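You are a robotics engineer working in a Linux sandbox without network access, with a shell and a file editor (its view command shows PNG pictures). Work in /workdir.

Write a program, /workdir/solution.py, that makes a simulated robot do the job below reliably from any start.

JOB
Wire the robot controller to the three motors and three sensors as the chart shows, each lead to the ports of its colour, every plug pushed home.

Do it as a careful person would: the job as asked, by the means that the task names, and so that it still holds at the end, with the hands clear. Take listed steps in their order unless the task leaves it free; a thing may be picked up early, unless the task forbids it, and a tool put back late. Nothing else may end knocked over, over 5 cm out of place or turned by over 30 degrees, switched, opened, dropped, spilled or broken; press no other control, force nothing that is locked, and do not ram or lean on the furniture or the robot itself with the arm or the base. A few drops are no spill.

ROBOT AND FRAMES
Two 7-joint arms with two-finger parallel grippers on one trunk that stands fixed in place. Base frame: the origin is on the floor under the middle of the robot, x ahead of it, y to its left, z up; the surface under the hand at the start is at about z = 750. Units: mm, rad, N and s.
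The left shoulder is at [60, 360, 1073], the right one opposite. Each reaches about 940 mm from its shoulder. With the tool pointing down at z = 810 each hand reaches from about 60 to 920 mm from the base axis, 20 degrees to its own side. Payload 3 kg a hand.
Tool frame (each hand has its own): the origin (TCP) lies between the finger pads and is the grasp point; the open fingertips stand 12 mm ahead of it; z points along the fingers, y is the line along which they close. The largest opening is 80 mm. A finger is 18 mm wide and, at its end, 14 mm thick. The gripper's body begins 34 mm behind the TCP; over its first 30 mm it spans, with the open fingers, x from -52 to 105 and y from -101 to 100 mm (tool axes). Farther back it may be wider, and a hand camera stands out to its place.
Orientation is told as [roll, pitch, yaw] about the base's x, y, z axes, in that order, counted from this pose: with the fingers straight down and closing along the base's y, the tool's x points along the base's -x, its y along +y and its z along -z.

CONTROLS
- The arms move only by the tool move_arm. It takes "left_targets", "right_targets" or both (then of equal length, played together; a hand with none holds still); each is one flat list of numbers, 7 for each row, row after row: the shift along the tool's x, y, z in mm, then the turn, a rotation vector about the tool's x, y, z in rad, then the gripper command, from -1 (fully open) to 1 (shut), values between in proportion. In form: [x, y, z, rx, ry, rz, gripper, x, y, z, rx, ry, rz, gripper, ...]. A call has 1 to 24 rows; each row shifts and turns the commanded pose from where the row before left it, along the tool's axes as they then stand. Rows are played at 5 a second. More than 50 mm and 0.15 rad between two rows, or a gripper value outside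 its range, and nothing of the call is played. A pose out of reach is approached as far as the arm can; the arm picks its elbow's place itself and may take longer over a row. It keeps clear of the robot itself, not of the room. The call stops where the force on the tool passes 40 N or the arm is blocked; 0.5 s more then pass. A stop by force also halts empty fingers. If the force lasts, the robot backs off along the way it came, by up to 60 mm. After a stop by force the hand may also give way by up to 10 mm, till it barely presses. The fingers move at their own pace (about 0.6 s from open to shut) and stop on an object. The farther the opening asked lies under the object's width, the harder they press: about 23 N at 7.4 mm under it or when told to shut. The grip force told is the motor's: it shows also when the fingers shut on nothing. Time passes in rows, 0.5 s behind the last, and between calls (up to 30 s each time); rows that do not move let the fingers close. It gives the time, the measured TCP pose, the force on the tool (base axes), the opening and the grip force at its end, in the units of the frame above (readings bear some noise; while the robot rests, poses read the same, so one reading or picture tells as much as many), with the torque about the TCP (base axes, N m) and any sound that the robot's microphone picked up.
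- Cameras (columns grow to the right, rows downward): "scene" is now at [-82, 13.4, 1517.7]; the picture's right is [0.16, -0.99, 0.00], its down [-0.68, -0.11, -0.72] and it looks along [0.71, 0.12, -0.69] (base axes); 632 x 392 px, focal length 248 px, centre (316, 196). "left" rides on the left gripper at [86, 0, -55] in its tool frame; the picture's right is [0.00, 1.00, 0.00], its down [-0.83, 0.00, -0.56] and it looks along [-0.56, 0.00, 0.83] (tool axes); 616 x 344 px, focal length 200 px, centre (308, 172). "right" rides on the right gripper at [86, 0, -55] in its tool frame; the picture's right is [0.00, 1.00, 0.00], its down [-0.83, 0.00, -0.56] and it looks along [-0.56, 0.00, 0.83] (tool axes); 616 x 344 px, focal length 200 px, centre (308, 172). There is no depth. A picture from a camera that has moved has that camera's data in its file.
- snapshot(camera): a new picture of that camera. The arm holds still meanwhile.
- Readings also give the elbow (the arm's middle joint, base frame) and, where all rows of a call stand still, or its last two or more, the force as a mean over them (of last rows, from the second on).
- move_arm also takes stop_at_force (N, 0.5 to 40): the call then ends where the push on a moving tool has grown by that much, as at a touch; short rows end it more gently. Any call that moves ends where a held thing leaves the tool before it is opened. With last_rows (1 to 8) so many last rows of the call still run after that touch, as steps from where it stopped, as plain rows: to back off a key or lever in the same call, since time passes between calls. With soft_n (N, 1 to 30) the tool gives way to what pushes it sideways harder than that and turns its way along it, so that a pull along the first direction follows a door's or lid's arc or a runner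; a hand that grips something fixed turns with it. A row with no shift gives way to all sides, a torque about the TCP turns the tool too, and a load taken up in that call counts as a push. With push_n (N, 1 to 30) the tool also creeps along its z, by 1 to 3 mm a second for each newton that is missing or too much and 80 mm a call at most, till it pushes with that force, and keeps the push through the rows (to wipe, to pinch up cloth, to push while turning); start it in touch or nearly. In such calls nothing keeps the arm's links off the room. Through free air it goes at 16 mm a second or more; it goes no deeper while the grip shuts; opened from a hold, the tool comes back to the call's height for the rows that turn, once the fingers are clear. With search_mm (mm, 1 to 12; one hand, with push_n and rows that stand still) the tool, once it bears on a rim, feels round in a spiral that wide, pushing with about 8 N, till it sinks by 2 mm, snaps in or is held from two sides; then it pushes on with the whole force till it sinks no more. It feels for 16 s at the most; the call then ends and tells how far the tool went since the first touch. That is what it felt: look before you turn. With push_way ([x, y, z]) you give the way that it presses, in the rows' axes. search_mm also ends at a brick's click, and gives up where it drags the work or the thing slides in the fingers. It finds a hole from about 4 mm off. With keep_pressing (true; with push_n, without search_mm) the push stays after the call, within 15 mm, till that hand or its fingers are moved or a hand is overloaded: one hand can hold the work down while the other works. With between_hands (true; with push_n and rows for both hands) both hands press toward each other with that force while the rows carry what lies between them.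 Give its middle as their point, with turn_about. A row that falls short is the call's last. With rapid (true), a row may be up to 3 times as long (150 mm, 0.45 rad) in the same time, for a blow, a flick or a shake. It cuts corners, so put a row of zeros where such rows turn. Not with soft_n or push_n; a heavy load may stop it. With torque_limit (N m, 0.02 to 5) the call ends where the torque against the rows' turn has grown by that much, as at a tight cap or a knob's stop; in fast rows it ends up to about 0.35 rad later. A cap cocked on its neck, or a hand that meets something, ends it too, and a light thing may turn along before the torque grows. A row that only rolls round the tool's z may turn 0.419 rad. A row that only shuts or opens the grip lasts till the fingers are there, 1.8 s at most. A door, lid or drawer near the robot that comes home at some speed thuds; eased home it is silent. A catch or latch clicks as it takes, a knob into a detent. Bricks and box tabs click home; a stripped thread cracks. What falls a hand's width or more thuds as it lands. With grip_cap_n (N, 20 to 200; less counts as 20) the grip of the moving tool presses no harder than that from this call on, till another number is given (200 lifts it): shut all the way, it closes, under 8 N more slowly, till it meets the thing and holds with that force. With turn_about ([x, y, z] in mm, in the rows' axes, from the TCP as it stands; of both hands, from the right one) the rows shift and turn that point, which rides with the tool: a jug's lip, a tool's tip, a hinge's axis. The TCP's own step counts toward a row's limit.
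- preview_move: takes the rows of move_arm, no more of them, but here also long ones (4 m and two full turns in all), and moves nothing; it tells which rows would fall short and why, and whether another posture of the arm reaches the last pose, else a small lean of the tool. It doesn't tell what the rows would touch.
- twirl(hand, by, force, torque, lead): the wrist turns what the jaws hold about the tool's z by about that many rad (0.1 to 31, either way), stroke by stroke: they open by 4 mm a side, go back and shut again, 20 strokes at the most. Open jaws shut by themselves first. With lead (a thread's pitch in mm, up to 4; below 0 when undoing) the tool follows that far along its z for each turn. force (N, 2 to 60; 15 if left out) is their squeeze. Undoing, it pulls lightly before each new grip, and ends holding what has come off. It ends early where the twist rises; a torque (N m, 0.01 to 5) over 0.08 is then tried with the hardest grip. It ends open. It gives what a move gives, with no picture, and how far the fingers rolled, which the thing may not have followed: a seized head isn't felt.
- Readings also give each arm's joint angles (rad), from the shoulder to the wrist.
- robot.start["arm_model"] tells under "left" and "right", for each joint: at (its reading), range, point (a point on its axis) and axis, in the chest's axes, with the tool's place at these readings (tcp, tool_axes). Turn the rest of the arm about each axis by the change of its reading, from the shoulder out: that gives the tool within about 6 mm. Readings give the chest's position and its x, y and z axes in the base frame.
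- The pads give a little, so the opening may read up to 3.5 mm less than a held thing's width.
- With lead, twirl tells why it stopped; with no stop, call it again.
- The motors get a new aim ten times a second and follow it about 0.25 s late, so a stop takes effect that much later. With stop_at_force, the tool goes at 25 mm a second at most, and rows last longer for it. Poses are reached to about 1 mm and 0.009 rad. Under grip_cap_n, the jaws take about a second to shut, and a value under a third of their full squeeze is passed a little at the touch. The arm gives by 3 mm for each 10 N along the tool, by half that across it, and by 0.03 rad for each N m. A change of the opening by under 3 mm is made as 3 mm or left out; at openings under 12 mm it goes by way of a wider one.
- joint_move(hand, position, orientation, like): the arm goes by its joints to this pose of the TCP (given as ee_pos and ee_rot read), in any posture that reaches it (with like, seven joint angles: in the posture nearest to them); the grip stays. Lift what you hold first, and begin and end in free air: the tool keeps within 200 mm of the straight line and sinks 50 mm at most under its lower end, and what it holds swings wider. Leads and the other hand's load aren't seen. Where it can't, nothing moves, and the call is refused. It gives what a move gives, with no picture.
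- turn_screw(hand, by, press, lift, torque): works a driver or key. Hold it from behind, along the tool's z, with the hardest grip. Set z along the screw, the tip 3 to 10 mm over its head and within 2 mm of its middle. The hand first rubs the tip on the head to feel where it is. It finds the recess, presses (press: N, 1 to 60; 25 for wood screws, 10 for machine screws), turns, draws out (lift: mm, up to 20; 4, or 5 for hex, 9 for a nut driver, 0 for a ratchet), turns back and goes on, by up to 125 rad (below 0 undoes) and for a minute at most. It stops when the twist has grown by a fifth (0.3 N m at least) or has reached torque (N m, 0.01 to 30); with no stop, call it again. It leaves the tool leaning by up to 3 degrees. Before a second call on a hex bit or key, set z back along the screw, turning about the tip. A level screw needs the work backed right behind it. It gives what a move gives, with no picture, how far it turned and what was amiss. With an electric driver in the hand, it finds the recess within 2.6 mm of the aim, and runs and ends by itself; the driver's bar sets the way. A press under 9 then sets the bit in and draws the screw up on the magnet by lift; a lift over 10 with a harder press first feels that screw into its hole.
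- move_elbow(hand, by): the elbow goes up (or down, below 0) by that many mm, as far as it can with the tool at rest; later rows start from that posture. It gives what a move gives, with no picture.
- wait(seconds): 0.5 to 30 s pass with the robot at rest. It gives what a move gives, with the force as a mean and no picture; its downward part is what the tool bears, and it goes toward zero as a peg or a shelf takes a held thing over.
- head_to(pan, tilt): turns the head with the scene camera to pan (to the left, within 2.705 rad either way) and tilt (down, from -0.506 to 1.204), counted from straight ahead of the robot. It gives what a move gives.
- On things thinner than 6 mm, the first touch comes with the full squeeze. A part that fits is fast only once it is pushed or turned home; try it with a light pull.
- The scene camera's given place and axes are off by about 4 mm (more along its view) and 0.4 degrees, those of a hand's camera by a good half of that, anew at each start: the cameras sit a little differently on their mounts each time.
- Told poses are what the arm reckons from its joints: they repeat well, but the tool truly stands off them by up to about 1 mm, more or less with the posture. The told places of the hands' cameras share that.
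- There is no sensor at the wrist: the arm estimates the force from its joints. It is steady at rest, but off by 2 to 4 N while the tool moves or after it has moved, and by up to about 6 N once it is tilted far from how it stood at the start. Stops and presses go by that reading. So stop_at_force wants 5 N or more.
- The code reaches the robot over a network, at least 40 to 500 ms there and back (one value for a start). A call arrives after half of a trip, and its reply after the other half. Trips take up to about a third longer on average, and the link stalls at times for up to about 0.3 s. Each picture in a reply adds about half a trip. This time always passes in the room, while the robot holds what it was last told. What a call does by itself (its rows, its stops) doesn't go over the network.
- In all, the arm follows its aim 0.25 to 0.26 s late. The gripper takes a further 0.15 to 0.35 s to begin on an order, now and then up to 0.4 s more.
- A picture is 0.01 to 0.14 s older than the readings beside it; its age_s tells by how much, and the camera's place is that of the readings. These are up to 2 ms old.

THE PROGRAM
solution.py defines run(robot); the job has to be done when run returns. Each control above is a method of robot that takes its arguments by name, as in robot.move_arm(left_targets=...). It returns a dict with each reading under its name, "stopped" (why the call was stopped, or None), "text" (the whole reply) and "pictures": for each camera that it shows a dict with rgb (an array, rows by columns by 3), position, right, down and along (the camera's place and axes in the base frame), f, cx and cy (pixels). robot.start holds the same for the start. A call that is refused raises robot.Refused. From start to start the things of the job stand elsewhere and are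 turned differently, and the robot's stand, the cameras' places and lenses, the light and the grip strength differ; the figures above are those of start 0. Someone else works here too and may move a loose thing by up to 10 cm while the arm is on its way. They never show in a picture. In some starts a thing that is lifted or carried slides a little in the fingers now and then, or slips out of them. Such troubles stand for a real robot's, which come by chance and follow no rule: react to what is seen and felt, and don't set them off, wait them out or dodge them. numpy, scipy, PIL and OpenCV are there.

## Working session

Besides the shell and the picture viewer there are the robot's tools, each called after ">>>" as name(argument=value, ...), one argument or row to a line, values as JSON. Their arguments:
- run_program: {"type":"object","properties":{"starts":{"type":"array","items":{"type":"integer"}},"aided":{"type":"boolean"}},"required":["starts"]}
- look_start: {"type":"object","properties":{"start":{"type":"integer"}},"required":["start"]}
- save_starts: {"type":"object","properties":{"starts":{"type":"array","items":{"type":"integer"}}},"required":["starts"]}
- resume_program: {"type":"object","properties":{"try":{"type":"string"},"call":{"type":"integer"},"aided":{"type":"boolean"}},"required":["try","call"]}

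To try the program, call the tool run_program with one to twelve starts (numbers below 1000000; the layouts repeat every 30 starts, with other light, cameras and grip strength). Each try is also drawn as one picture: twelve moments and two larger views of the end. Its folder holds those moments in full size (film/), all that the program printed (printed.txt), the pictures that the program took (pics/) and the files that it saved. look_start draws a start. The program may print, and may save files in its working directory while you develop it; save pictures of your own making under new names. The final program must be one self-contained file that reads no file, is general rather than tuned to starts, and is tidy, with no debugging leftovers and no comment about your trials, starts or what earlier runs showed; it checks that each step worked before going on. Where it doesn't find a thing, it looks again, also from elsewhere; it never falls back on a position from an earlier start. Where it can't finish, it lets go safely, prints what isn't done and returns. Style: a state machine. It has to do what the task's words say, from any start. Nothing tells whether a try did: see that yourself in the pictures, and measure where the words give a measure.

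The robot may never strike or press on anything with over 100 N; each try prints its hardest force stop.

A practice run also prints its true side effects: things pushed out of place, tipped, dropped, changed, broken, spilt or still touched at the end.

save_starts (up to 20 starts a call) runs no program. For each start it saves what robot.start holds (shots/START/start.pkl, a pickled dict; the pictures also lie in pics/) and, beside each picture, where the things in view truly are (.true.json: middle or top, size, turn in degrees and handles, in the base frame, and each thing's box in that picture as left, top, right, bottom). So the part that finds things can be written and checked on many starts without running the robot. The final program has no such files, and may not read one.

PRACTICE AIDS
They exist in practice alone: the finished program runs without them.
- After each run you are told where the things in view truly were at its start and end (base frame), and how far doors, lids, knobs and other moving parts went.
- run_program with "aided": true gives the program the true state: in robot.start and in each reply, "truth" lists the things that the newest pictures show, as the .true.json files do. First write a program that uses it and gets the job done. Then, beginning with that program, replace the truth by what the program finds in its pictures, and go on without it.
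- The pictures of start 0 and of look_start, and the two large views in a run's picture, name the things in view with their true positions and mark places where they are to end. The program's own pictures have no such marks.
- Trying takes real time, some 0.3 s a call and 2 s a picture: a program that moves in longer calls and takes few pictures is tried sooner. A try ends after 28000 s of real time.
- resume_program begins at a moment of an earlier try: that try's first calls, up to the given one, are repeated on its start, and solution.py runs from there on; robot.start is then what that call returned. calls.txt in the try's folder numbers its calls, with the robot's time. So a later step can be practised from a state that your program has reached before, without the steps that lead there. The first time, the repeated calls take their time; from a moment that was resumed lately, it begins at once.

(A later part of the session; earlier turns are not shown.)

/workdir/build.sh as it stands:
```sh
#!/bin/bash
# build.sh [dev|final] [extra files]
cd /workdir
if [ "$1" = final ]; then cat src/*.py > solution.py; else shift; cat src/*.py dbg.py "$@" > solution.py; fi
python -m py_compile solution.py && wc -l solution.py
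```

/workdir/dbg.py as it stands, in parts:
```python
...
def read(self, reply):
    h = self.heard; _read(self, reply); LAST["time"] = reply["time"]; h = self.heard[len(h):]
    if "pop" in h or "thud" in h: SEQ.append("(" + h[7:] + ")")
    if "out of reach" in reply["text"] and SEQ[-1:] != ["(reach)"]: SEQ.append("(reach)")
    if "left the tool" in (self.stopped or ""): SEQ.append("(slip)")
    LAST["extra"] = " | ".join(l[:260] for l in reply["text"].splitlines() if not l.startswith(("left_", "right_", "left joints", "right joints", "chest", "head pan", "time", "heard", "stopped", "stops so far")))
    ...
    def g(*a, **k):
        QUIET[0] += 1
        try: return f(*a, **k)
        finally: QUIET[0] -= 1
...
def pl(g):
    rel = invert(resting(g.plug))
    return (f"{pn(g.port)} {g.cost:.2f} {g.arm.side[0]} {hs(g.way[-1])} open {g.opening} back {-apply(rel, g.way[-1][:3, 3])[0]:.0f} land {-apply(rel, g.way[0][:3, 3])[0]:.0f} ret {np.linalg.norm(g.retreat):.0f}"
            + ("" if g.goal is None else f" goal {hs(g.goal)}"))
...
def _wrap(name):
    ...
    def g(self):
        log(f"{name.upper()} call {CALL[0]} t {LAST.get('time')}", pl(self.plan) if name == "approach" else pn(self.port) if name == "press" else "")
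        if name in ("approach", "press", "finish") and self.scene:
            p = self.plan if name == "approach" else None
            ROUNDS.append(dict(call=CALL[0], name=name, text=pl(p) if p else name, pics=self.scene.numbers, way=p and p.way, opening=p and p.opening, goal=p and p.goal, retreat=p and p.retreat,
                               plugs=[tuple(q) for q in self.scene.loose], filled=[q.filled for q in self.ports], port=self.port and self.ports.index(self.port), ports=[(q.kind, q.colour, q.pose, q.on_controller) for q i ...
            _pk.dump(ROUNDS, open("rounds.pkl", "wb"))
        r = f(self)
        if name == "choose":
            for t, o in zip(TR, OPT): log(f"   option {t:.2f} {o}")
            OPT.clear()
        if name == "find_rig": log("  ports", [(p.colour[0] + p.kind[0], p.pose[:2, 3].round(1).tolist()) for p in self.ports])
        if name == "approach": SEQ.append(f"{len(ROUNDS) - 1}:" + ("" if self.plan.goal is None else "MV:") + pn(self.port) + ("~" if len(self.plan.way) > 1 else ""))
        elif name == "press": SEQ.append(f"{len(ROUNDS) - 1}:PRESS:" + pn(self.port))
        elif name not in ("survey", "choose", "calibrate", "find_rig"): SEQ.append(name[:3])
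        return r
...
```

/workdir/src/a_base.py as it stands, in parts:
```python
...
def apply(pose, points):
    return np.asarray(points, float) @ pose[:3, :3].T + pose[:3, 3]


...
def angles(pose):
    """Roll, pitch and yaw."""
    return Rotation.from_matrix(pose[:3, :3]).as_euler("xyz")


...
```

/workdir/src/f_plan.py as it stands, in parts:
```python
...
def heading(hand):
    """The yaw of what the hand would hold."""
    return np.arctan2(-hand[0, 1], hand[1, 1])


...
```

View /workdir/v/a.png

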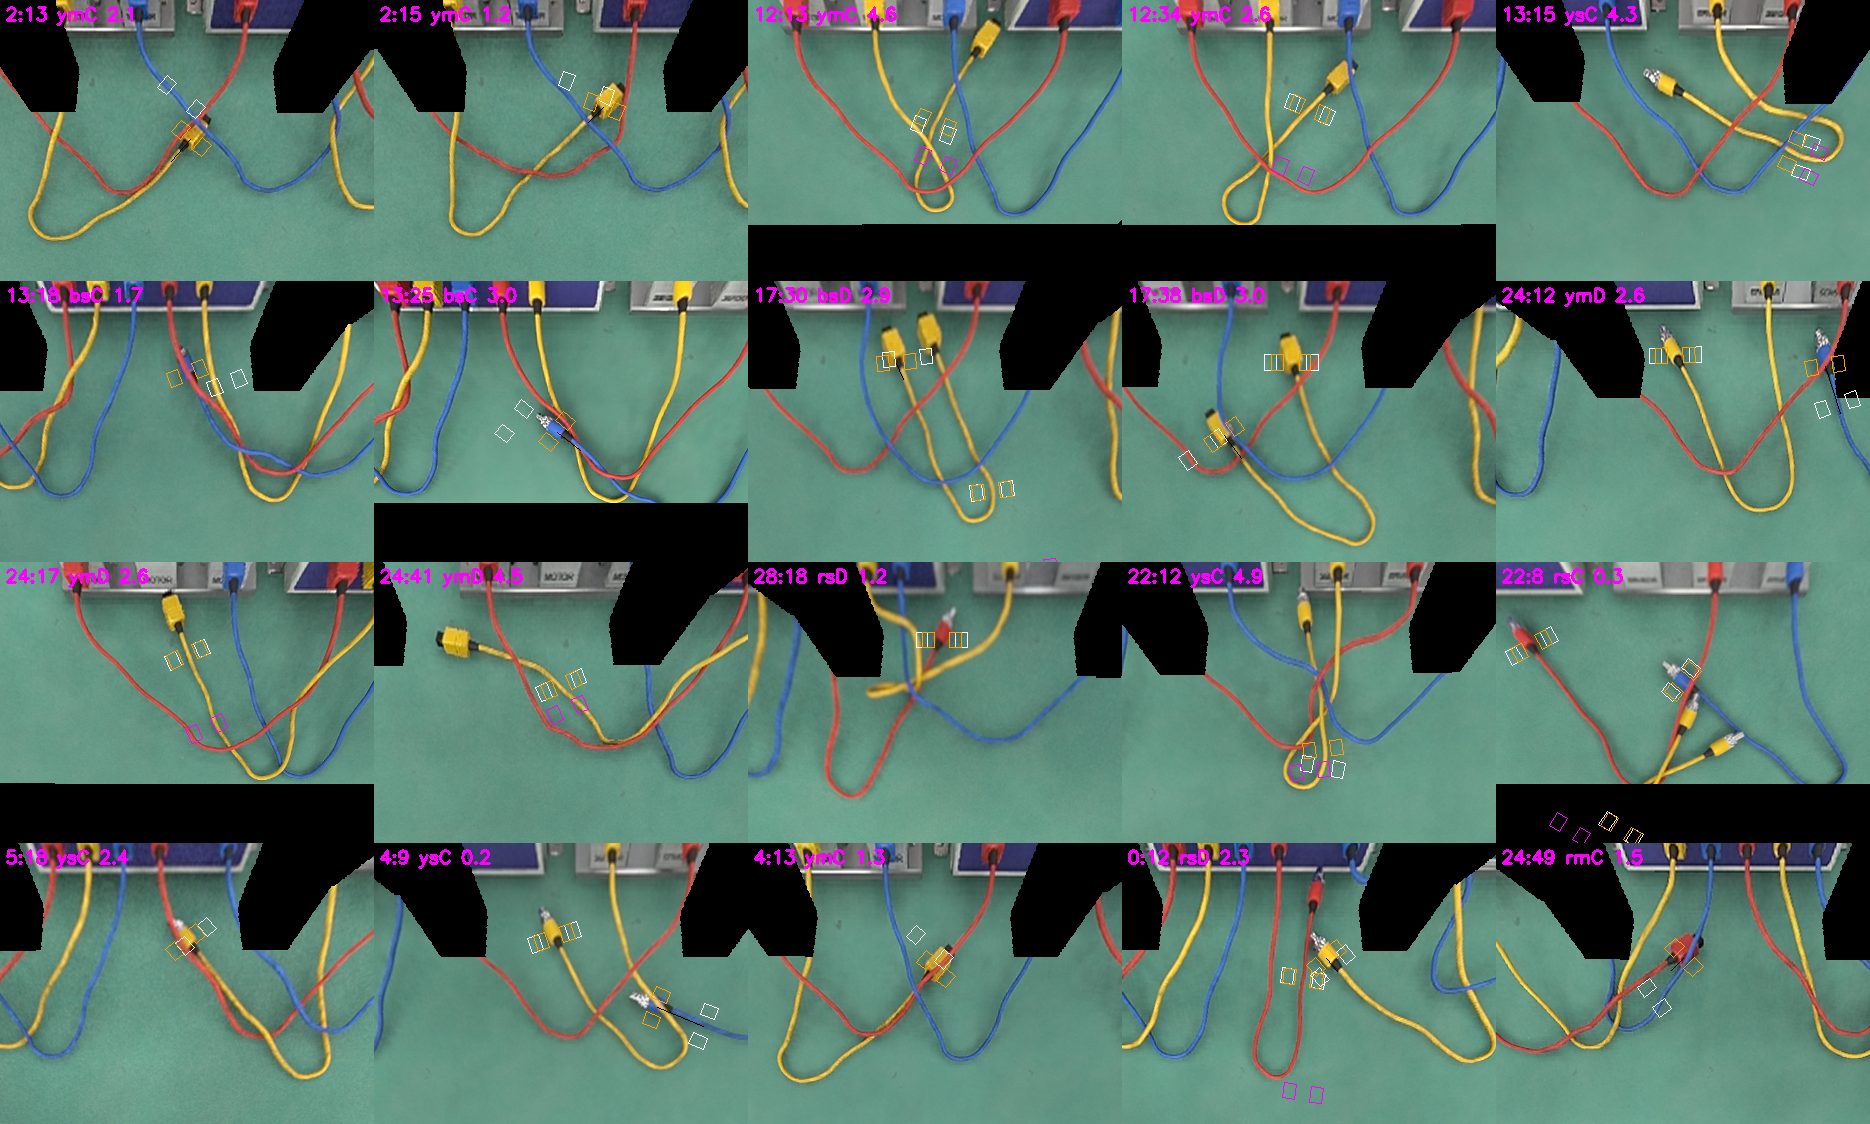

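```bash
cd /workdir && python - <<'E'
def sub(f,a,b):
    s=open(f).read(); assert s.count(a)==1,(f,a,s.count(a)); open(f,'w').write(s.replace(a,b))
f='dbg.py'
sub(f,'''("~" if len(self.plan.way) > 1 else "")''','''("" if len(self.plan.way) == 1 else "^" if self.plan.way[0][2, 3] > min(w[2, 3] for w in self.plan.way) + 4 else "~")''')
sub(f,'''ret {np.linalg.norm(g.retreat):.0f}"''','''side {apply(rel, g.way[0][:3, 3])[1]:.0f} skew {np.degrees(heading(g.way[-1]) - angles(g.plug.pose)[2]):.0f} ret {np.linalg.norm(g.retreat):.0f}"''')
E
./build.sh dev
```

```text
1456 solution.py
```

>>> run_program(
  starts=[0,2,4,5,12,13,17,18,22,24,25,28],
  aided=true,
)

```text
start 0: the program ran to its end; ended at 1159 s after 535 calls; force stops 1, the hardest at 40 N; side effects: none; picture: runs/019_start0/film.png
truly, at the start (base frame, mm): red motor lead middle [607.0, 486.0, 753.0]; red motor plug middle [732.0, 463.0, 757.0], turned -111.0 degrees; red motor plug middle [717.0, 422.0, 757.0], turned -111.0 degrees; yellow motor lead middle [563.0, 355.0, 753.0]; yellow motor plug middle [685.0, 322.0, 757.0], turned -115.0 degrees; yellow motor plug middle [667.0, 282.0, 757.0], turned -115.0 degrees; blue motor lead middle [557.0, 213.0, 753.0]; blue motor plug middle [680.0, 180.0, 757.0], turned -115.0 degrees; blue motor plug middle [661.0, 140.0, 757.0], turned -115.0 degrees; red sensor lead middle [618.0, 26.0, 753.0]; red sensor plug middle [731.0, 85.0, 757.0], turned -73.0 degrees; red sensor plug middle [744.0, 43.0, 757.0], turned -73.0 degrees; yellow sensor lead middle [577.0, -117.0, 756.0]; yellow sensor plug middle [688.0, -56.0, 758.0], turned -66.0 degrees; yellow sensor plug middle [701.0, -93.0, 758.0], turned -70.0 degrees;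 blue sensor lead middle [579.0, -112.0, 754.0]
truly, at the end (base frame, mm): red motor lead middle [675.0, 318.0, 777.0]; red motor plug middle [780.0, 190.0, 795.0], turned -90.0 degrees; yellow motor lead middle [668.0, 264.0, 774.0]; yellow motor plug middle [780.0, 157.0, 795.0], turned -90.0 degrees; blue motor lead middle [664.0, 208.0, 773.0]; blue motor plug middle [780.0, 122.0, 795.0], turned -90.0 degrees; red sensor lead middle [687.0, -54.0, 781.0]; red sensor plug middle [780.0, 88.0, 795.0], turned -88.0 degrees; red sensor plug middle [780.0, -159.0, 795.0], turned -90.0 degrees; yellow sensor lead middle [665.0, -38.0, 774.0]; yellow sensor plug middle [780.0, 55.0, 795.0], turned -90.0 degrees; yellow sensor plug middle [780.0, -84.0, 795.0], turned -90.0 degrees; blue sensor lead middle [684.0, -92.0, 781.0]; blue sensor plug middle [777.0, 21.0, 794.0], turned -91.0 degrees; blue sensor plug middle [780.0, -234.0, 795.0], turned -91.0 degrees
0:bsC+ 1:bsD+ 2:ymD+ 3:bmD+ 4:bmC+ 5:ymC~+ (reach) 6:rmC+ (reach) 7:rmD+ (reach) 8:rsD^+ 9:rsC+ (reach) 10:ysD~ gra car ins put/ 11:ysD~+ 12:ysC^+ fin

start 2: the program ran to its end; ended at 1441 s after 724 calls; force stops 0; side effects: none; picture: runs/019_start2/film.png
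truly, at the start (base frame, mm): red motor lead middle [525.0, 314.0, 754.0]; red motor plug middle [654.0, 339.0, 757.0], turned -92.0 degrees; red motor plug middle [646.0, 292.0, 758.0], turned -86.0 degrees; yellow motor lead middle [558.0, 252.0, 754.0]; yellow motor plug middle [682.0, 234.0, 757.0], turned -108.0 degrees; yellow motor plug middle [671.0, 191.0, 757.0], turned -110.0 degrees; blue motor lead middle [571.0, 5.0, 757.0]; blue motor plug middle [670.0, 87.0, 757.0], turned -57.0 degrees; blue motor plug middle [686.0, 51.0, 759.0], turned -57.0 degrees; red sensor lead middle [529.0, -55.0, 755.0]; red sensor plug middle [643.0, 8.0, 758.0], turned -70.0 degrees; red sensor plug middle [657.0, -48.0, 758.0], turned -76.0 degrees; yellow sensor lead middle [621.0, -37.0, 754.0]; yellow sensor plug middle [748.0, -46.0, 757.0], turned -106.0 degrees; yellow sensor plug middle [737.0, -88.0, 757.0], turned -105.0 degrees; blue sensor lead middle [564.0, -279.0, 753.0]
truly, at the end (base frame, mm): red motor lead middle [676.0, 272.0, 773.0]; red motor plug middle [780.0, 396.0, 795.0], turned -90.0 degrees; red motor plug middle [780.0, 141.0, 795.0], turned -92.0 degrees; yellow motor lead middle [669.0, 215.0, 773.0]; yellow motor plug middle [780.0, 321.0, 795.0], turned -90.0 degrees; yellow motor plug middle [780.0, 107.0, 795.0], turned -90.0 degrees; blue motor lead middle [632.0, 125.0, 767.0]; blue motor plug middle [780.0, 245.0, 795.0], turned -90.0 degrees; blue motor plug middle [674.0, 1.0, 761.0], turned -90.0 degrees; red sensor lead middle [674.0, -79.0, 774.0]; red sensor plug middle [780.0, 39.0, 795.0], turned -90.0 degrees; red sensor plug middle [780.0, -209.0, 795.0], turned -90.0 degrees; yellow sensor lead middle [663.0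, -48.0, 774.0]; yellow sensor plug middle [780.0, 5.0, 795.0], turned -90.0 degrees; yellow sensor plug middle [780.0, -135.0, 794.0], turned -89.0 degrees; blue sensor lead middle [673.0, -156.0, 774.0]
Not done: the blue motor lead at the controller is not pushed home.
0:ysD gra (slip) car put/ 1:rmC+ 2:rmD+ 3:ysC+ 4:ymD+ 5:bsD+ 6:MV:ymC^> 7:ymC+ 8:bsC+ 9:bmD~+ 10:MV:bmC> 11:rsC^+ 12:MV:rsD~> 13:MV:ysD^> 14:ysD+ 15:rsD^+ (reach) fin

start 4: the program ran to its end; ended at 1038 s after 483 calls; force stops 0; side effects: none; picture: runs/019_start4/film.png
truly, at the start (base frame, mm): red motor lead middle [612.0, 271.0, 753.0]; red motor plug middle [733.0, 310.0, 757.0], turned -82.0 degrees; red motor plug middle [739.0, 267.0, 757.0], turned -82.0 degrees; yellow motor lead middle [552.0, 170.0, 753.0]; yellow motor plug middle [676.0, 195.0, 757.0], turned -89.0 degrees; yellow motor plug middle [677.0, 151.0, 757.0], turned -89.0 degrees; blue motor lead middle [557.0, 3.0, 753.0]; blue motor plug middle [676.0, 43.0, 757.0], turned -82.0 degrees; blue motor plug middle [684.0, 0.0, 757.0], turned -83.0 degrees; red sensor lead middle [539.0, -52.0, 755.0]; red sensor plug middle [665.0, -77.0, 757.0], turned -109.0 degrees; red sensor plug middle [653.0, -93.0, 757.0], turned -95.0 degrees; yellow sensor lead middle [479.0, -105.0, 753.0]; yellow sensor plug middle [607.0, -110.0, 757.0], turned -102.0 degrees; yellow sensor plug middle [597.0, -153.0, 757.0], turned -102.0 degrees; blue sensor lead middle [538.0, -354.0, 753.0]
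truly, at the end (base frame, mm): red motor lead middle [678.0, 200.0, 778.0]; red motor plug middle [780.0, 344.0, 795.0], turned -87.0 degrees; red motor plug middle [780.0, 90.0, 795.0], turned -90.0 degrees; yellow motor lead middle [669.0, 165.0, 773.0]; yellow motor plug middle [780.0, 271.0, 795.0], turned -90.0 degrees; yellow motor plug middle [780.0, 58.0, 795.0], turned -92.0 degrees; blue motor lead middle [663.0, 111.0, 775.0]; blue motor plug middle [780.0, 195.0, 795.0], turned -90.0 degrees; blue motor plug middle [780.0, 22.0, 795.0], turned -90.0 degrees; red sensor lead middle [673.0, -136.0, 776.0]; red sensor plug middle [780.0, -12.0, 795.0], turned -87.0 degrees; red sensor plug middle [780.0, -259.0, 795.0], turned -90.0 degrees; yellow sensor lead middle [661.0, -115.0, 773.0]; yellow sensor plug middle [780.0, -45.0, 795.0], turned -90.0 degrees; yellow sensor plug middle [780.0, -184.0, 795.0], turned -90.0 degrees; blue sensor lead middle [675.0, -207.0, 775.0]
0:ysD+ 1:rmC+ 2:rmD+ 3:bsD+ 4:ymD gra (slip) car put/ 5:rsC~+ 6:ysC+ 7:bsC+ 8:ymC~+ 9:ymD+ 10:rsD~+ 11:bmD+ 12:bmC+ fin

start 5: the program ran to its end; ended at 915 s after 481 calls; force stops 0; side effects: none; picture: runs/019_start5/film.png
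truly, at the start (base frame, mm): red motor lead middle [609.0, 519.0, 753.0]; red motor plug middle [729.0, 479.0, 757.0], turned -119.0 degrees; red motor plug middle [708.0, 440.0, 757.0], turned -119.0 degrees; yellow motor lead middle [543.0, 282.0, 753.0]; yellow motor plug middle [669.0, 298.0, 757.0], turned -93.0 degrees; yellow motor plug middle [667.0, 254.0, 757.0], turned -93.0 degrees; blue motor lead middle [536.0, 135.0, 753.0]; blue motor plug middle [656.0, 175.0, 757.0], turned -82.0 degrees; blue motor plug middle [663.0, 132.0, 757.0], turned -82.0 degrees; red sensor lead middle [591.0, 60.0, 753.0]; red sensor plug middle [720.0, 65.0, 757.0], turned -96.0 degrees; red sensor plug middle [711.0, 22.0, 757.0], turned -92.0 degrees; yellow sensor lead middle [511.0, -2.0, 754.0]; yellow sensor plug middle [618.0, 63.0, 758.0], turned -74.0 degrees; yellow sensor plug middle [645.0, -5.0, 757.0], turned -84.0 degrees; blue sensor lead middle [545.0, -115.0, 753.0]
truly, at the end (base frame, mm): red motor lead middle [675.0, 318.0, 778.0]; red motor plug middle [780.0, 191.0, 795.0], turned -90.0 degrees; yellow motor lead middle [669.0, 264.0, 773.0]; yellow motor plug middle [780.0, 371.0, 795.0], turned -90.0 degrees; yellow motor plug middle [780.0, 157.0, 795.0], turned -90.0 degrees; blue motor lead middle [663.0, 210.0, 773.0]; blue motor plug middle [780.0, 296.0, 795.0], turned -90.0 degrees; blue motor plug middle [780.0, 123.0, 795.0], turned -90.0 degrees; red sensor lead middle [673.0, -36.0, 777.0]; red sensor plug middle [780.0, 89.0, 795.0], turned -89.0 degrees; red sensor plug middle [780.0, -159.0, 795.0], turned -90.0 degrees; yellow sensor lead middle [661.0, -12.0, 773.0]; yellow sensor plug middle [780.0, 55.0, 795.0], turned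 -90.0 degrees; yellow sensor plug middle [780.0, -84.0, 795.0], turned -90.0 degrees; blue sensor lead middle [675.0, -106.0, 775.0]; blue sensor plug middle [780.0, 21.0, 795.0], turned -90.0 degrees
0:rsD+ 1:rsC+ 2:ymD+ 3:bmD+ 4:ymC+ 5:bmC+ 6:rmC+ (reach) 7:rmD+ (reach) 8:bsD+ 9:ysC~+ (reach) 10:ysD~+ 11:bsC^+ fin

start 12: the program ran to its end; ended at 1040 s after 545 calls; force stops 0; side effects: none; picture: runs/019_start12/film.png
truly, at the start (base frame, mm): red motor lead middle [579.0, 378.0, 753.0]; red motor plug middle [696.0, 330.0, 757.0], turned -123.0 degrees; red motor plug middle [673.0, 293.0, 757.0], turned -123.0 degrees; yellow motor lead middle [513.0, 55.0, 757.0]; yellow motor plug middle [597.0, 150.0, 758.0], turned 145.0 degrees; yellow motor plug middle [615.0, 116.0, 758.0], turned 110.0 degrees; blue motor lead middle [572.0, 64.0, 753.0]; blue motor plug middle [697.0, 43.0, 757.0], turned -109.0 degrees; blue motor plug middle [682.0, 2.0, 757.0], turned -109.0 degrees; red sensor lead middle [529.0, -157.0, 753.0]; red sensor plug middle [643.0, -100.0, 757.0], turned -73.0 degrees; red sensor plug middle [655.0, -142.0, 757.0], turned -73.0 degrees; yellow sensor lead middle [503.0, -280.0, 753.0]; yellow sensor plug middle [610.0, -211.0, 757.0], turned -67.0 degrees; yellow sensor plug middle [627.0, -252.0, 757.0], turned -67.0 degrees; blue sensor lead middle [535.0, -358.0, 753.0]
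truly, at the end (base frame, mm): red motor lead middle [624.0, 166.0, 779.0]; red motor plug middle [730.0, 295.0, 795.0], turned -90.0 degrees; red motor plug middle [730.0, 41.0, 795.0], turned -91.0 degrees; yellow motor lead middle [638.0, 112.0, 784.0]; yellow motor plug middle [730.0, 220.0, 795.0], turned 90.0 degrees; yellow motor plug middle [730.0, 7.0, 795.0], turned 90.0 degrees; blue motor lead middle [614.0, 59.0, 771.0]; blue motor plug middle [730.0, 146.0, 795.0], turned -90.0 degrees; blue motor plug middle [730.0, -27.0, 795.0], turned -90.0 degrees; red sensor lead middle [625.0, -189.0, 777.0]; red sensor plug middle [730.0, -62.0, 795.0], turned -89.0 degrees; red sensor plug middle [730.0, -310.0, 796.0], turned -89.0 degrees; yellow sensor lead middle [611.0, -162.0, 771.0]; yellow sensor plug middle [730.0, -95.0, 795.0], turned -90.0 degrees; yellow sensor plug middle [730.0, -234.0, 795.0], turned -90.0 degrees; blue sensor lead middle [625.0, -256.0, 774.0]
0:rsD+ 1:rsC+ 2:bsD+ 3:bmD+ 4:bmC+ 5:ymD+ 6:MV:ymC> 7:rmC+ 8:rmD+ 9:ysC+ 10:ysD^+ 11:MV:ymC> 12:bsC^+ 13:ymC~+ fin

start 13: the program ran to its end; ended at 1335 s after 685 calls; force stops 2, the hardest at 40 N; side effects: none; picture: runs/019_start13/film.png
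truly, at the start (base frame, mm): red motor lead middle [470.0, 406.0, 753.0]; red motor plug middle [593.0, 438.0, 757.0], turned -85.0 degrees; red motor plug middle [596.0, 394.0, 757.0], turned -85.0 degrees; yellow motor lead middle [499.0, 219.0, 753.0]; yellow motor plug middle [606.0, 287.0, 757.0], turned -67.0 degrees; yellow motor plug middle [623.0, 247.0, 757.0], turned -67.0 degrees; blue motor lead middle [433.0, 183.0, 755.0]; blue motor plug middle [558.0, 173.0, 758.0], turned -105.0 degrees; blue motor plug middle [549.0, 130.0, 757.0], turned -106.0 degrees; red sensor lead middle [492.0, 100.0, 753.0]; red sensor plug middle [610.0, 57.0, 757.0], turned -121.0 degrees; red sensor plug middle [591.0, 18.0, 757.0], turned -120.0 degrees; yellow sensor lead middle [515.0, -153.0, 754.0]; yellow sensor plug middle [604.0, -68.0, 757.0], turned -63.0 degrees; yellow sensor plug middle [645.0, -115.0, 757.0], turned -66.0 degrees; blue sensor lead middle [431.0, -211.0, 753.0]
truly, at the end (base frame, mm): red motor lead middle [584.0, 329.0, 775.0]; red motor plug middle [680.0, 446.0, 795.0], turned -90.0 degrees; red motor plug middle [680.0, 192.0, 795.0], turned -93.0 degrees; yellow motor lead middle [581.0, 275.0, 779.0]; yellow motor plug middle [680.0, 371.0, 795.0], turned -90.0 degrees; yellow motor plug middle [680.0, 157.0, 795.0], turned -90.0 degrees; blue motor lead middle [562.0, 209.0, 774.0]; blue motor plug middle [680.0, 296.0, 795.0], turned -90.0 degrees; blue motor plug middle [677.0, 122.0, 794.0], turned -87.0 degrees; red sensor lead middle [573.0, -35.0, 777.0]; red sensor plug middle [680.0, 88.0, 795.0], turned -88.0 degrees; red sensor plug middle [680.0, -159.0, 795.0], turned -90.0 degrees; yellow sensor lead middle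 [561.0, -18.0, 772.0]; yellow sensor plug middle [681.0, 55.0, 795.0], turned -90.0 degrees; yellow sensor plug middle [680.0, -84.0, 795.0], turned -90.0 degrees; blue sensor lead middle [574.0, -107.0, 778.0]
0:ysD+ 1:MV:ysC> 2:ymC+ 3:ymD+ 4:rmC+ 5:rmD+ 6:rsC+ 7:rsD~+ 8:ysC+ 9:bsD+ 10:bsC~+ 11:bmC~+ 12:bmD^ gra (pop) car ins put (pop)/ 13:MV:rmC> 14:MV:bmD> 15:MV:ymC^ gra/ 16:MV:ymC> 17:rmC+ 18:ymC^+ 19:bmD+ fin

start 17: the program ran to its end; ended at 943 s after 476 calls; force stops 0; side effects: none; picture: runs/019_start17/film.png
truly, at the start (base frame, mm): red motor lead middle [562.0, 300.0, 753.0]; red motor plug middle [673.0, 363.0, 757.0], turned -70.0 degrees; red motor plug middle [687.0, 322.0, 757.0], turned -70.0 degrees; yellow motor lead middle [590.0, 154.0, 753.0]; yellow motor plug middle [697.0, 222.0, 757.0], turned -68.0 degrees; yellow motor plug middle [714.0, 181.0, 757.0], turned -68.0 degrees; blue motor lead middle [571.0, 107.0, 757.0]; blue motor plug middle [693.0, 107.0, 757.0], turned -98.0 degrees; blue motor plug middle [687.0, 64.0, 757.0], turned -97.0 degrees; red sensor lead middle [483.0, 76.0, 754.0]; red sensor plug middle [601.0, 123.0, 758.0], turned -78.0 degrees; red sensor plug middle [611.0, 80.0, 757.0], turned -77.0 degrees; yellow sensor lead middle [487.0, -132.0, 753.0]; yellow sensor plug middle [612.0, -109.0, 757.0], turned -89.0 degrees; yellow sensor plug middle [613.0, -153.0, 757.0], turned -90.0 degrees; blue sensor lead middle [530.0, -219.0, 753.0]
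truly, at the end (base frame, mm): red motor lead middle [624.0, 262.0, 776.0]; red motor plug middle [730.0, 396.0, 795.0], turned -90.0 degrees; red motor plug middle [729.0, 142.0, 794.0], turned -93.0 degrees; yellow motor lead middle [621.0, 223.0, 774.0]; yellow motor plug middle [730.0, 321.0, 795.0], turned -90.0 degrees; yellow motor plug middle [730.0, 107.0, 795.0], turned -90.0 degrees; blue motor lead middle [615.0, 166.0, 776.0]; blue motor plug middle [730.0, 245.0, 795.0], turned -90.0 degrees; blue motor plug middle [730.0, 72.0, 795.0], turned -90.0 degrees; red sensor lead middle [623.0, -85.0, 777.0]; red sensor plug middle [730.0, 39.0, 795.0], turned -90.0 degrees; red sensor plug middle [730.0, -209.0, 795.0], turned -90.0 degrees; yellow sensor lead middle [611.0, -63.0, 771.0]; yellow sensor plug middle [730.0, 5.0, 795.0], turned -90.0 degrees; yellow sensor plug middle [730.0, -134.0, 795.0], turned -90.0 degrees; blue sensor lead middle [625.0, -156.0, 774.0]
0:bsD+ 1:rmC+ 2:rmD+ 3:ysC+ 4:ysD+ 5:bsC+ 6:ymD+ 7:MV:ymC> 8:bmD+ 9:bmC+ 10:rsD~+ 11:rsC+ 12:ymC^+ fin

start 18: the program ran to its end; ended at 897 s after 449 calls; force stops 0; side effects: none; picture: runs/019_start18/film.png
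truly, at the start (base frame, mm): red motor lead middle [472.0, 351.0, 753.0]; red motor plug middle [602.0, 349.0, 757.0], turned -94.0 degrees; red motor plug middle [590.0, 328.0, 757.0], turned -89.0 degrees; yellow motor lead middle [552.0, 268.0, 753.0]; yellow motor plug middle [678.0, 270.0, 757.0], turned -95.0 degrees; yellow motor plug middle [674.0, 226.0, 757.0], turned -100.0 degrees; blue motor lead middle [526.0, 97.0, 753.0]; blue motor plug middle [640.0, 152.0, 757.0], turned -74.0 degrees; blue motor plug middle [652.0, 110.0, 757.0], turned -74.0 degrees; red sensor lead middle [628.0, 131.0, 759.0]; red sensor plug middle [747.0, 92.0, 757.0], turned -117.0 degrees; red sensor plug middle [727.0, 53.0, 757.0], turned -117.0 degrees; yellow sensor lead middle [529.0, -45.0, 753.0]; yellow sensor plug middle [653.0, -17.0, 757.0], turned -87.0 degrees; yellow sensor plug middle [655.0, -61.0, 757.0], turned -87.0 degrees; blue sensor lead middle [501.0, -213.0, 753.0]
truly, at the end (base frame, mm): red motor lead middle [675.0, 269.0, 775.0]; red motor plug middle [780.0, 395.0, 795.0], turned -90.0 degrees; red motor plug middle [779.0, 141.0, 795.0], turned -91.0 degrees; yellow motor lead middle [683.0, 195.0, 813.0]; yellow motor plug middle [780.0, 320.0, 795.0], turned -89.0 degrees; yellow motor plug middle [780.0, 107.0, 795.0], turned -91.0 degrees; blue motor lead middle [664.0, 159.0, 773.0]; blue motor plug middle [780.0, 245.0, 795.0], turned -90.0 degrees; blue motor plug middle [780.0, 73.0, 795.0], turned -90.0 degrees; red sensor lead middle [671.0, -85.0, 780.0]; red sensor plug middle [780.0, 38.0, 795.0], turned -89.0 degrees; red sensor plug middle [780.0, -209.0, 795.0], turned -90.0 degrees; yellow sensor lead middle [661.0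, -65.0, 772.0]; yellow sensor plug middle [780.0, 5.0, 795.0], turned -90.0 degrees; yellow sensor plug middle [780.0, -134.0, 795.0], turned -90.0 degrees; blue sensor lead middle [675.0, -157.0, 774.0]
0:bsD+ 1:ysD+ 2:ysC+ 3:bsC+ 4:rsD+ 5:rsC~+ 6:bmC+ 7:ymD+ 8:ymC+ 9:bmD+ 10:rmD+ 11:rmC~ gra/ 12:rmC~+ fin

start 22: the program ran to its end; ended at 1683 s after 743 calls; force stops 0; side effects: none; picture: runs/019_start22/film.png
truly, at the start (base frame, mm): red motor lead middle [583.0, 302.0, 753.0]; red motor plug middle [703.0, 343.0, 757.0], turned -81.0 degrees; red motor plug middle [710.0, 299.0, 757.0], turned -81.0 degrees; yellow motor lead middle [507.0, 224.0, 753.0]; yellow motor plug middle [630.0, 251.0, 757.0], turned -87.0 degrees; yellow motor plug middle [632.0, 207.0, 757.0], turned -87.0 degrees; blue motor lead middle [588.0, 94.0, 753.0]; blue motor plug middle [697.0, 158.0, 757.0], turned -70.0 degrees; blue motor plug middle [713.0, 117.0, 757.0], turned -70.0 degrees; red sensor lead middle [630.0, -39.0, 754.0]; red sensor plug middle [746.0, 11.0, 757.0], turned -74.0 degrees; red sensor plug middle [757.0, -28.0, 757.0], turned -76.0 degrees; yellow sensor lead middle [567.0, -35.0, 756.0]; yellow sensor plug middle [684.0, -81.0, 758.0], turned -117.0 degrees; yellow sensor plug middle [667.0, -114.0, 758.0], turned -118.0 degrees; blue sensor lead middle [534.0, -317.0, 753.0]
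truly, at the end (base frame, mm): red motor lead middle [675.0, 268.0, 776.0]; red motor plug middle [780.0, 395.0, 795.0], turned -90.0 degrees; red motor plug middle [780.0, 141.0, 795.0], turned -90.0 degrees; yellow motor lead middle [669.0, 212.0, 774.0]; yellow motor plug middle [780.0, 320.0, 795.0], turned -90.0 degrees; yellow motor plug middle [780.0, 107.0, 795.0], turned -91.0 degrees; blue motor lead middle [664.0, 158.0, 772.0]; blue motor plug middle [780.0, 246.0, 795.0], turned -90.0 degrees; blue motor plug middle [780.0, 73.0, 795.0], turned -90.0 degrees; red sensor lead middle [681.0, -90.0, 770.0]; red sensor plug middle [780.0, 38.0, 795.0], turned -89.0 degrees; yellow sensor lead middle [698.0, -33.0, 783.0]; yellow sensor plug middle [780.0, -134.0, 795.0], turned 90.0 degrees; yellow sensor plug middle [780.0, 5.0, 795.0], turned 90.0 degrees; blue sensor lead middle [693.0, -167.0, 779.0]; blue sensor plug middle [778.0, -30.0, 796.0], turned -89.0 degrees
0:bsD+ 1:bmC+ 2:rsD+ 3:MV:bsC> 4:rsC+ 5:bsC+ 6:ymC+ 7:bmD+ 8:rmD+ 9:rmC+ 10:ymD+ 11:ysD~+ 12:MV:ysC^ gra/ 13:MV:ysC^ gra/ 14:MV:ysC^ gra/ 15:MV:ysC^ gra/ 16:MV:ysC~> 17:MV:ysC^> 18:MV:ysC^> 19:MV:ysC^> (pop) 20:ysD+ 21:ysC+ fin

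start 24: the program ran to its end; ended at 1202 s after 542 calls; force stops 0; side effects: none; picture: runs/019_start24/film.png
truly, at the start (base frame, mm): red motor lead middle [466.0, 296.0, 753.0]; red motor plug middle [581.0, 350.0, 757.0], turned -75.0 degrees; red motor plug middle [592.0, 308.0, 757.0], turned -75.0 degrees; yellow motor lead middle [505.0, 208.0, 753.0]; yellow motor plug middle [628.0, 243.0, 757.0], turned -78.0 degrees; yellow motor plug middle [630.0, 208.0, 757.0], turned -79.0 degrees; blue motor lead middle [526.0, 129.0, 753.0]; blue motor plug middle [652.0, 144.0, 757.0], turned -88.0 degrees; blue motor plug middle [649.0, 102.0, 757.0], turned -93.0 degrees; red sensor lead middle [446.0, -126.0, 753.0]; red sensor plug middle [534.0, -33.0, 757.0], turned -53.0 degrees; red sensor plug middle [560.0, -68.0, 757.0], turned -53.0 degrees; yellow sensor lead middle [509.0, -100.0, 759.0]; yellow sensor plug middle [633.0, -74.0, 757.0], turned -90.0 degrees; yellow sensor plug middle [633.0, -118.0, 757.0], turned -90.0 degrees; blue sensor lead middle [498.0, -309.0, 753.0]
truly, at the end (base frame, mm): red motor lead middle [575.0, 212.0, 777.0]; red motor plug middle [680.0, 346.0, 795.0], turned -90.0 degrees; red motor plug middle [680.0, 91.0, 795.0], turned -90.0 degrees; yellow motor lead middle [572.0, 171.0, 776.0]; yellow motor plug middle [680.0, 271.0, 795.0], turned -90.0 degrees; yellow motor plug middle [680.0, 57.0, 795.0], turned -91.0 degrees; blue motor lead middle [563.0, 109.0, 772.0]; blue motor plug middle [680.0, 196.0, 795.0], turned -90.0 degrees; blue motor plug middle [680.0, 23.0, 795.0], turned -91.0 degrees; red sensor lead middle [578.0, -144.0, 776.0]; red sensor plug middle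 [680.0, -12.0, 795.0], turned -88.0 degrees; red sensor plug middle [679.0, -259.0, 796.0], turned -89.0 degrees; yellow sensor lead middle [560.0, -118.0, 776.0]; yellow sensor plug middle [680.0, -45.0, 795.0], turned -90.0 degrees; yellow sensor plug middle [680.0, -184.0, 795.0], turned -90.0 degrees; blue sensor lead middle [575.0, -206.0, 775.0]
0:ysD+ 1:bmC+ 2:rsC+ 3:MV:ysC> 4:rmC+ 5:rmD+ 6:rsD+ 7:bsD+ 8:ymC~+ 9:bmD+ 10:MV:ymD> 11:ymD^+ 12:ysC^+ 13:bsC^+ fin

start 25: the program ran to its end; ended at 1069 s after 568 calls; force stops 0; side effects: none; picture: runs/019_start25/film.png
truly, at the start (base frame, mm): red motor lead middle [370.0, 115.0, 753.0]; red motor plug middle [476.0, 186.0, 757.0], turned -67.0 degrees; red motor plug middle [494.0, 145.0, 757.0], turned -67.0 degrees; yellow motor lead middle [508.0, 172.0, 757.0]; yellow motor plug middle [627.0, 129.0, 757.0], turned -122.0 degrees; yellow motor plug middle [603.0, 92.0, 757.0], turned -122.0 degrees; blue motor lead middle [448.0, -78.0, 753.0]; blue motor plug middle [574.0, -64.0, 757.0], turned -94.0 degrees; blue motor plug middle [571.0, -108.0, 757.0], turned -94.0 degrees; red sensor lead middle [531.0, -161.0, 753.0]; red sensor plug middle [656.0, -136.0, 757.0], turned -89.0 degrees; red sensor plug middle [657.0, -180.0, 757.0], turned -89.0 degrees; yellow sensor lead middle [430.0, -215.0, 753.0]; yellow sensor plug middle [558.0, -217.0, 757.0], turned -101.0 degrees; yellow sensor plug middle [550.0, -260.0, 757.0], turned -101.0 degrees; blue sensor lead middle [519.0, -472.0, 753.0]
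truly, at the end (base frame, mm): red motor lead middle [575.0, 117.0, 777.0]; red motor plug middle [680.0, 246.0, 795.0], turned -90.0 degrees; red motor plug middle [680.0, -9.0, 795.0], turned -90.0 degrees; yellow motor lead middle [567.0, 62.0, 775.0]; yellow motor plug middle [680.0, 171.0, 795.0], turned -90.0 degrees; yellow motor plug middle [680.0, -43.0, 795.0], turned -91.0 degrees; blue motor lead middle [563.0, 11.0, 773.0]; blue motor plug middle [680.0, 96.0, 795.0], turned -90.0 degrees; blue motor plug middle [680.0, -77.0, 795.0], turned -90.0 degrees; red sensor lead middle [573.0, -235.0, 776.0]; red sensor plug middle [680.0, -112.0, 795.0], turned -89.0 degrees; red sensor plug middle [680.0, -359.0, 795.0], turned -90.0 degrees; yellow sensor lead middle [560.0, -215.0, 773.0]; yellow sensor plug middle [680.0, -145.0, 795.0], turned -90.0 degrees; yellow sensor plug middle [680.0, -284.0, 795.0], turned -90.0 degrees; blue sensor lead middle [574.0, -306.0, 777.0]
0:rsC+ 1:ymD+ 2:ymC+ 3:ysC+ 4:MV:rsD> 5:ysD+ 6:rsD+ 7:bmD+ 8:bmC+ 9:bsC+ 10:MV:bsD> 11:bsD+ 12:rmC~+ 13:rmD+ fin

start 28: the program ran to its end; ended at 1262 s after 567 calls; force stops 0; side effects: none; picture: runs/019_start28/film.png
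truly, at the start (base frame, mm): red motor lead middle [586.0, 294.0, 753.0]; red motor plug middle [707.0, 257.0, 757.0], turned -117.0 degrees; red motor plug middle [687.0, 218.0, 757.0], turned -117.0 degrees; yellow motor lead middle [532.0, 134.0, 753.0]; yellow motor plug middle [646.0, 77.0, 757.0], turned -127.0 degrees; yellow motor plug middle [619.0, 42.0, 757.0], turned -127.0 degrees; blue motor lead middle [593.0, 12.0, 753.0]; blue motor plug middle [710.0, -38.0, 757.0], turned -123.0 degrees; blue motor plug middle [685.0, -75.0, 757.0], turned -123.0 degrees; red sensor lead middle [607.0, -160.0, 753.0]; red sensor plug middle [734.0, -157.0, 757.0], turned -99.0 degrees; red sensor plug middle [727.0, -201.0, 757.0], turned -99.0 degrees; yellow sensor lead middle [527.0, -252.0, 753.0]; yellow sensor plug middle [645.0, -212.0, 757.0], turned -78.0 degrees; yellow sensor plug middle [650.0, -227.0, 757.0], turned -73.0 degrees; blue sensor lead middle [606.0, -318.0, 753.0]
truly, at the end (base frame, mm): red motor lead middle [675.0, 119.0, 777.0]; red motor plug middle [780.0, 246.0, 795.0], turned -90.0 degrees; red motor plug middle [780.0, -9.0, 795.0], turned -90.0 degrees; yellow motor lead middle [669.0, 64.0, 774.0]; yellow motor plug middle [780.0, 171.0, 795.0], turned -90.0 degrees; yellow motor plug middle [780.0, -43.0, 795.0], turned -90.0 degrees; blue motor lead middle [664.0, 10.0, 773.0]; blue motor plug middle [780.0, 96.0, 795.0], turned -90.0 degrees; blue motor plug middle [780.0, -77.0, 795.0], turned -89.0 degrees; red sensor lead middle [672.0, -231.0, 777.0]; red sensor plug middle [780.0, -111.0, 795.0], turned -89.0 degrees; red sensor plug middle [780.0, -358.0, 795.0], turned -93.0 degrees; yellow sensor lead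 middle [661.0, -217.0, 772.0]; yellow sensor plug middle [780.0, -145.0, 795.0], turned -90.0 degrees; blue sensor lead middle [675.0, -304.0, 779.0]; blue sensor plug middle [780.0, -179.0, 795.0], turned -90.0 degrees
0:rsC+ 1:ymD+ 2:rsD+ 3:rmD+ 4:bmC+ 5:bmD+ 6:ymC~+ 7:rmC+ 8:ysD~ gra/ 9:ysC~ gra car ins put/ 10:ysD~+ 11:ysC^+ 12:bsD+ 13:MV:bsC> 14:bsC+ fin
```

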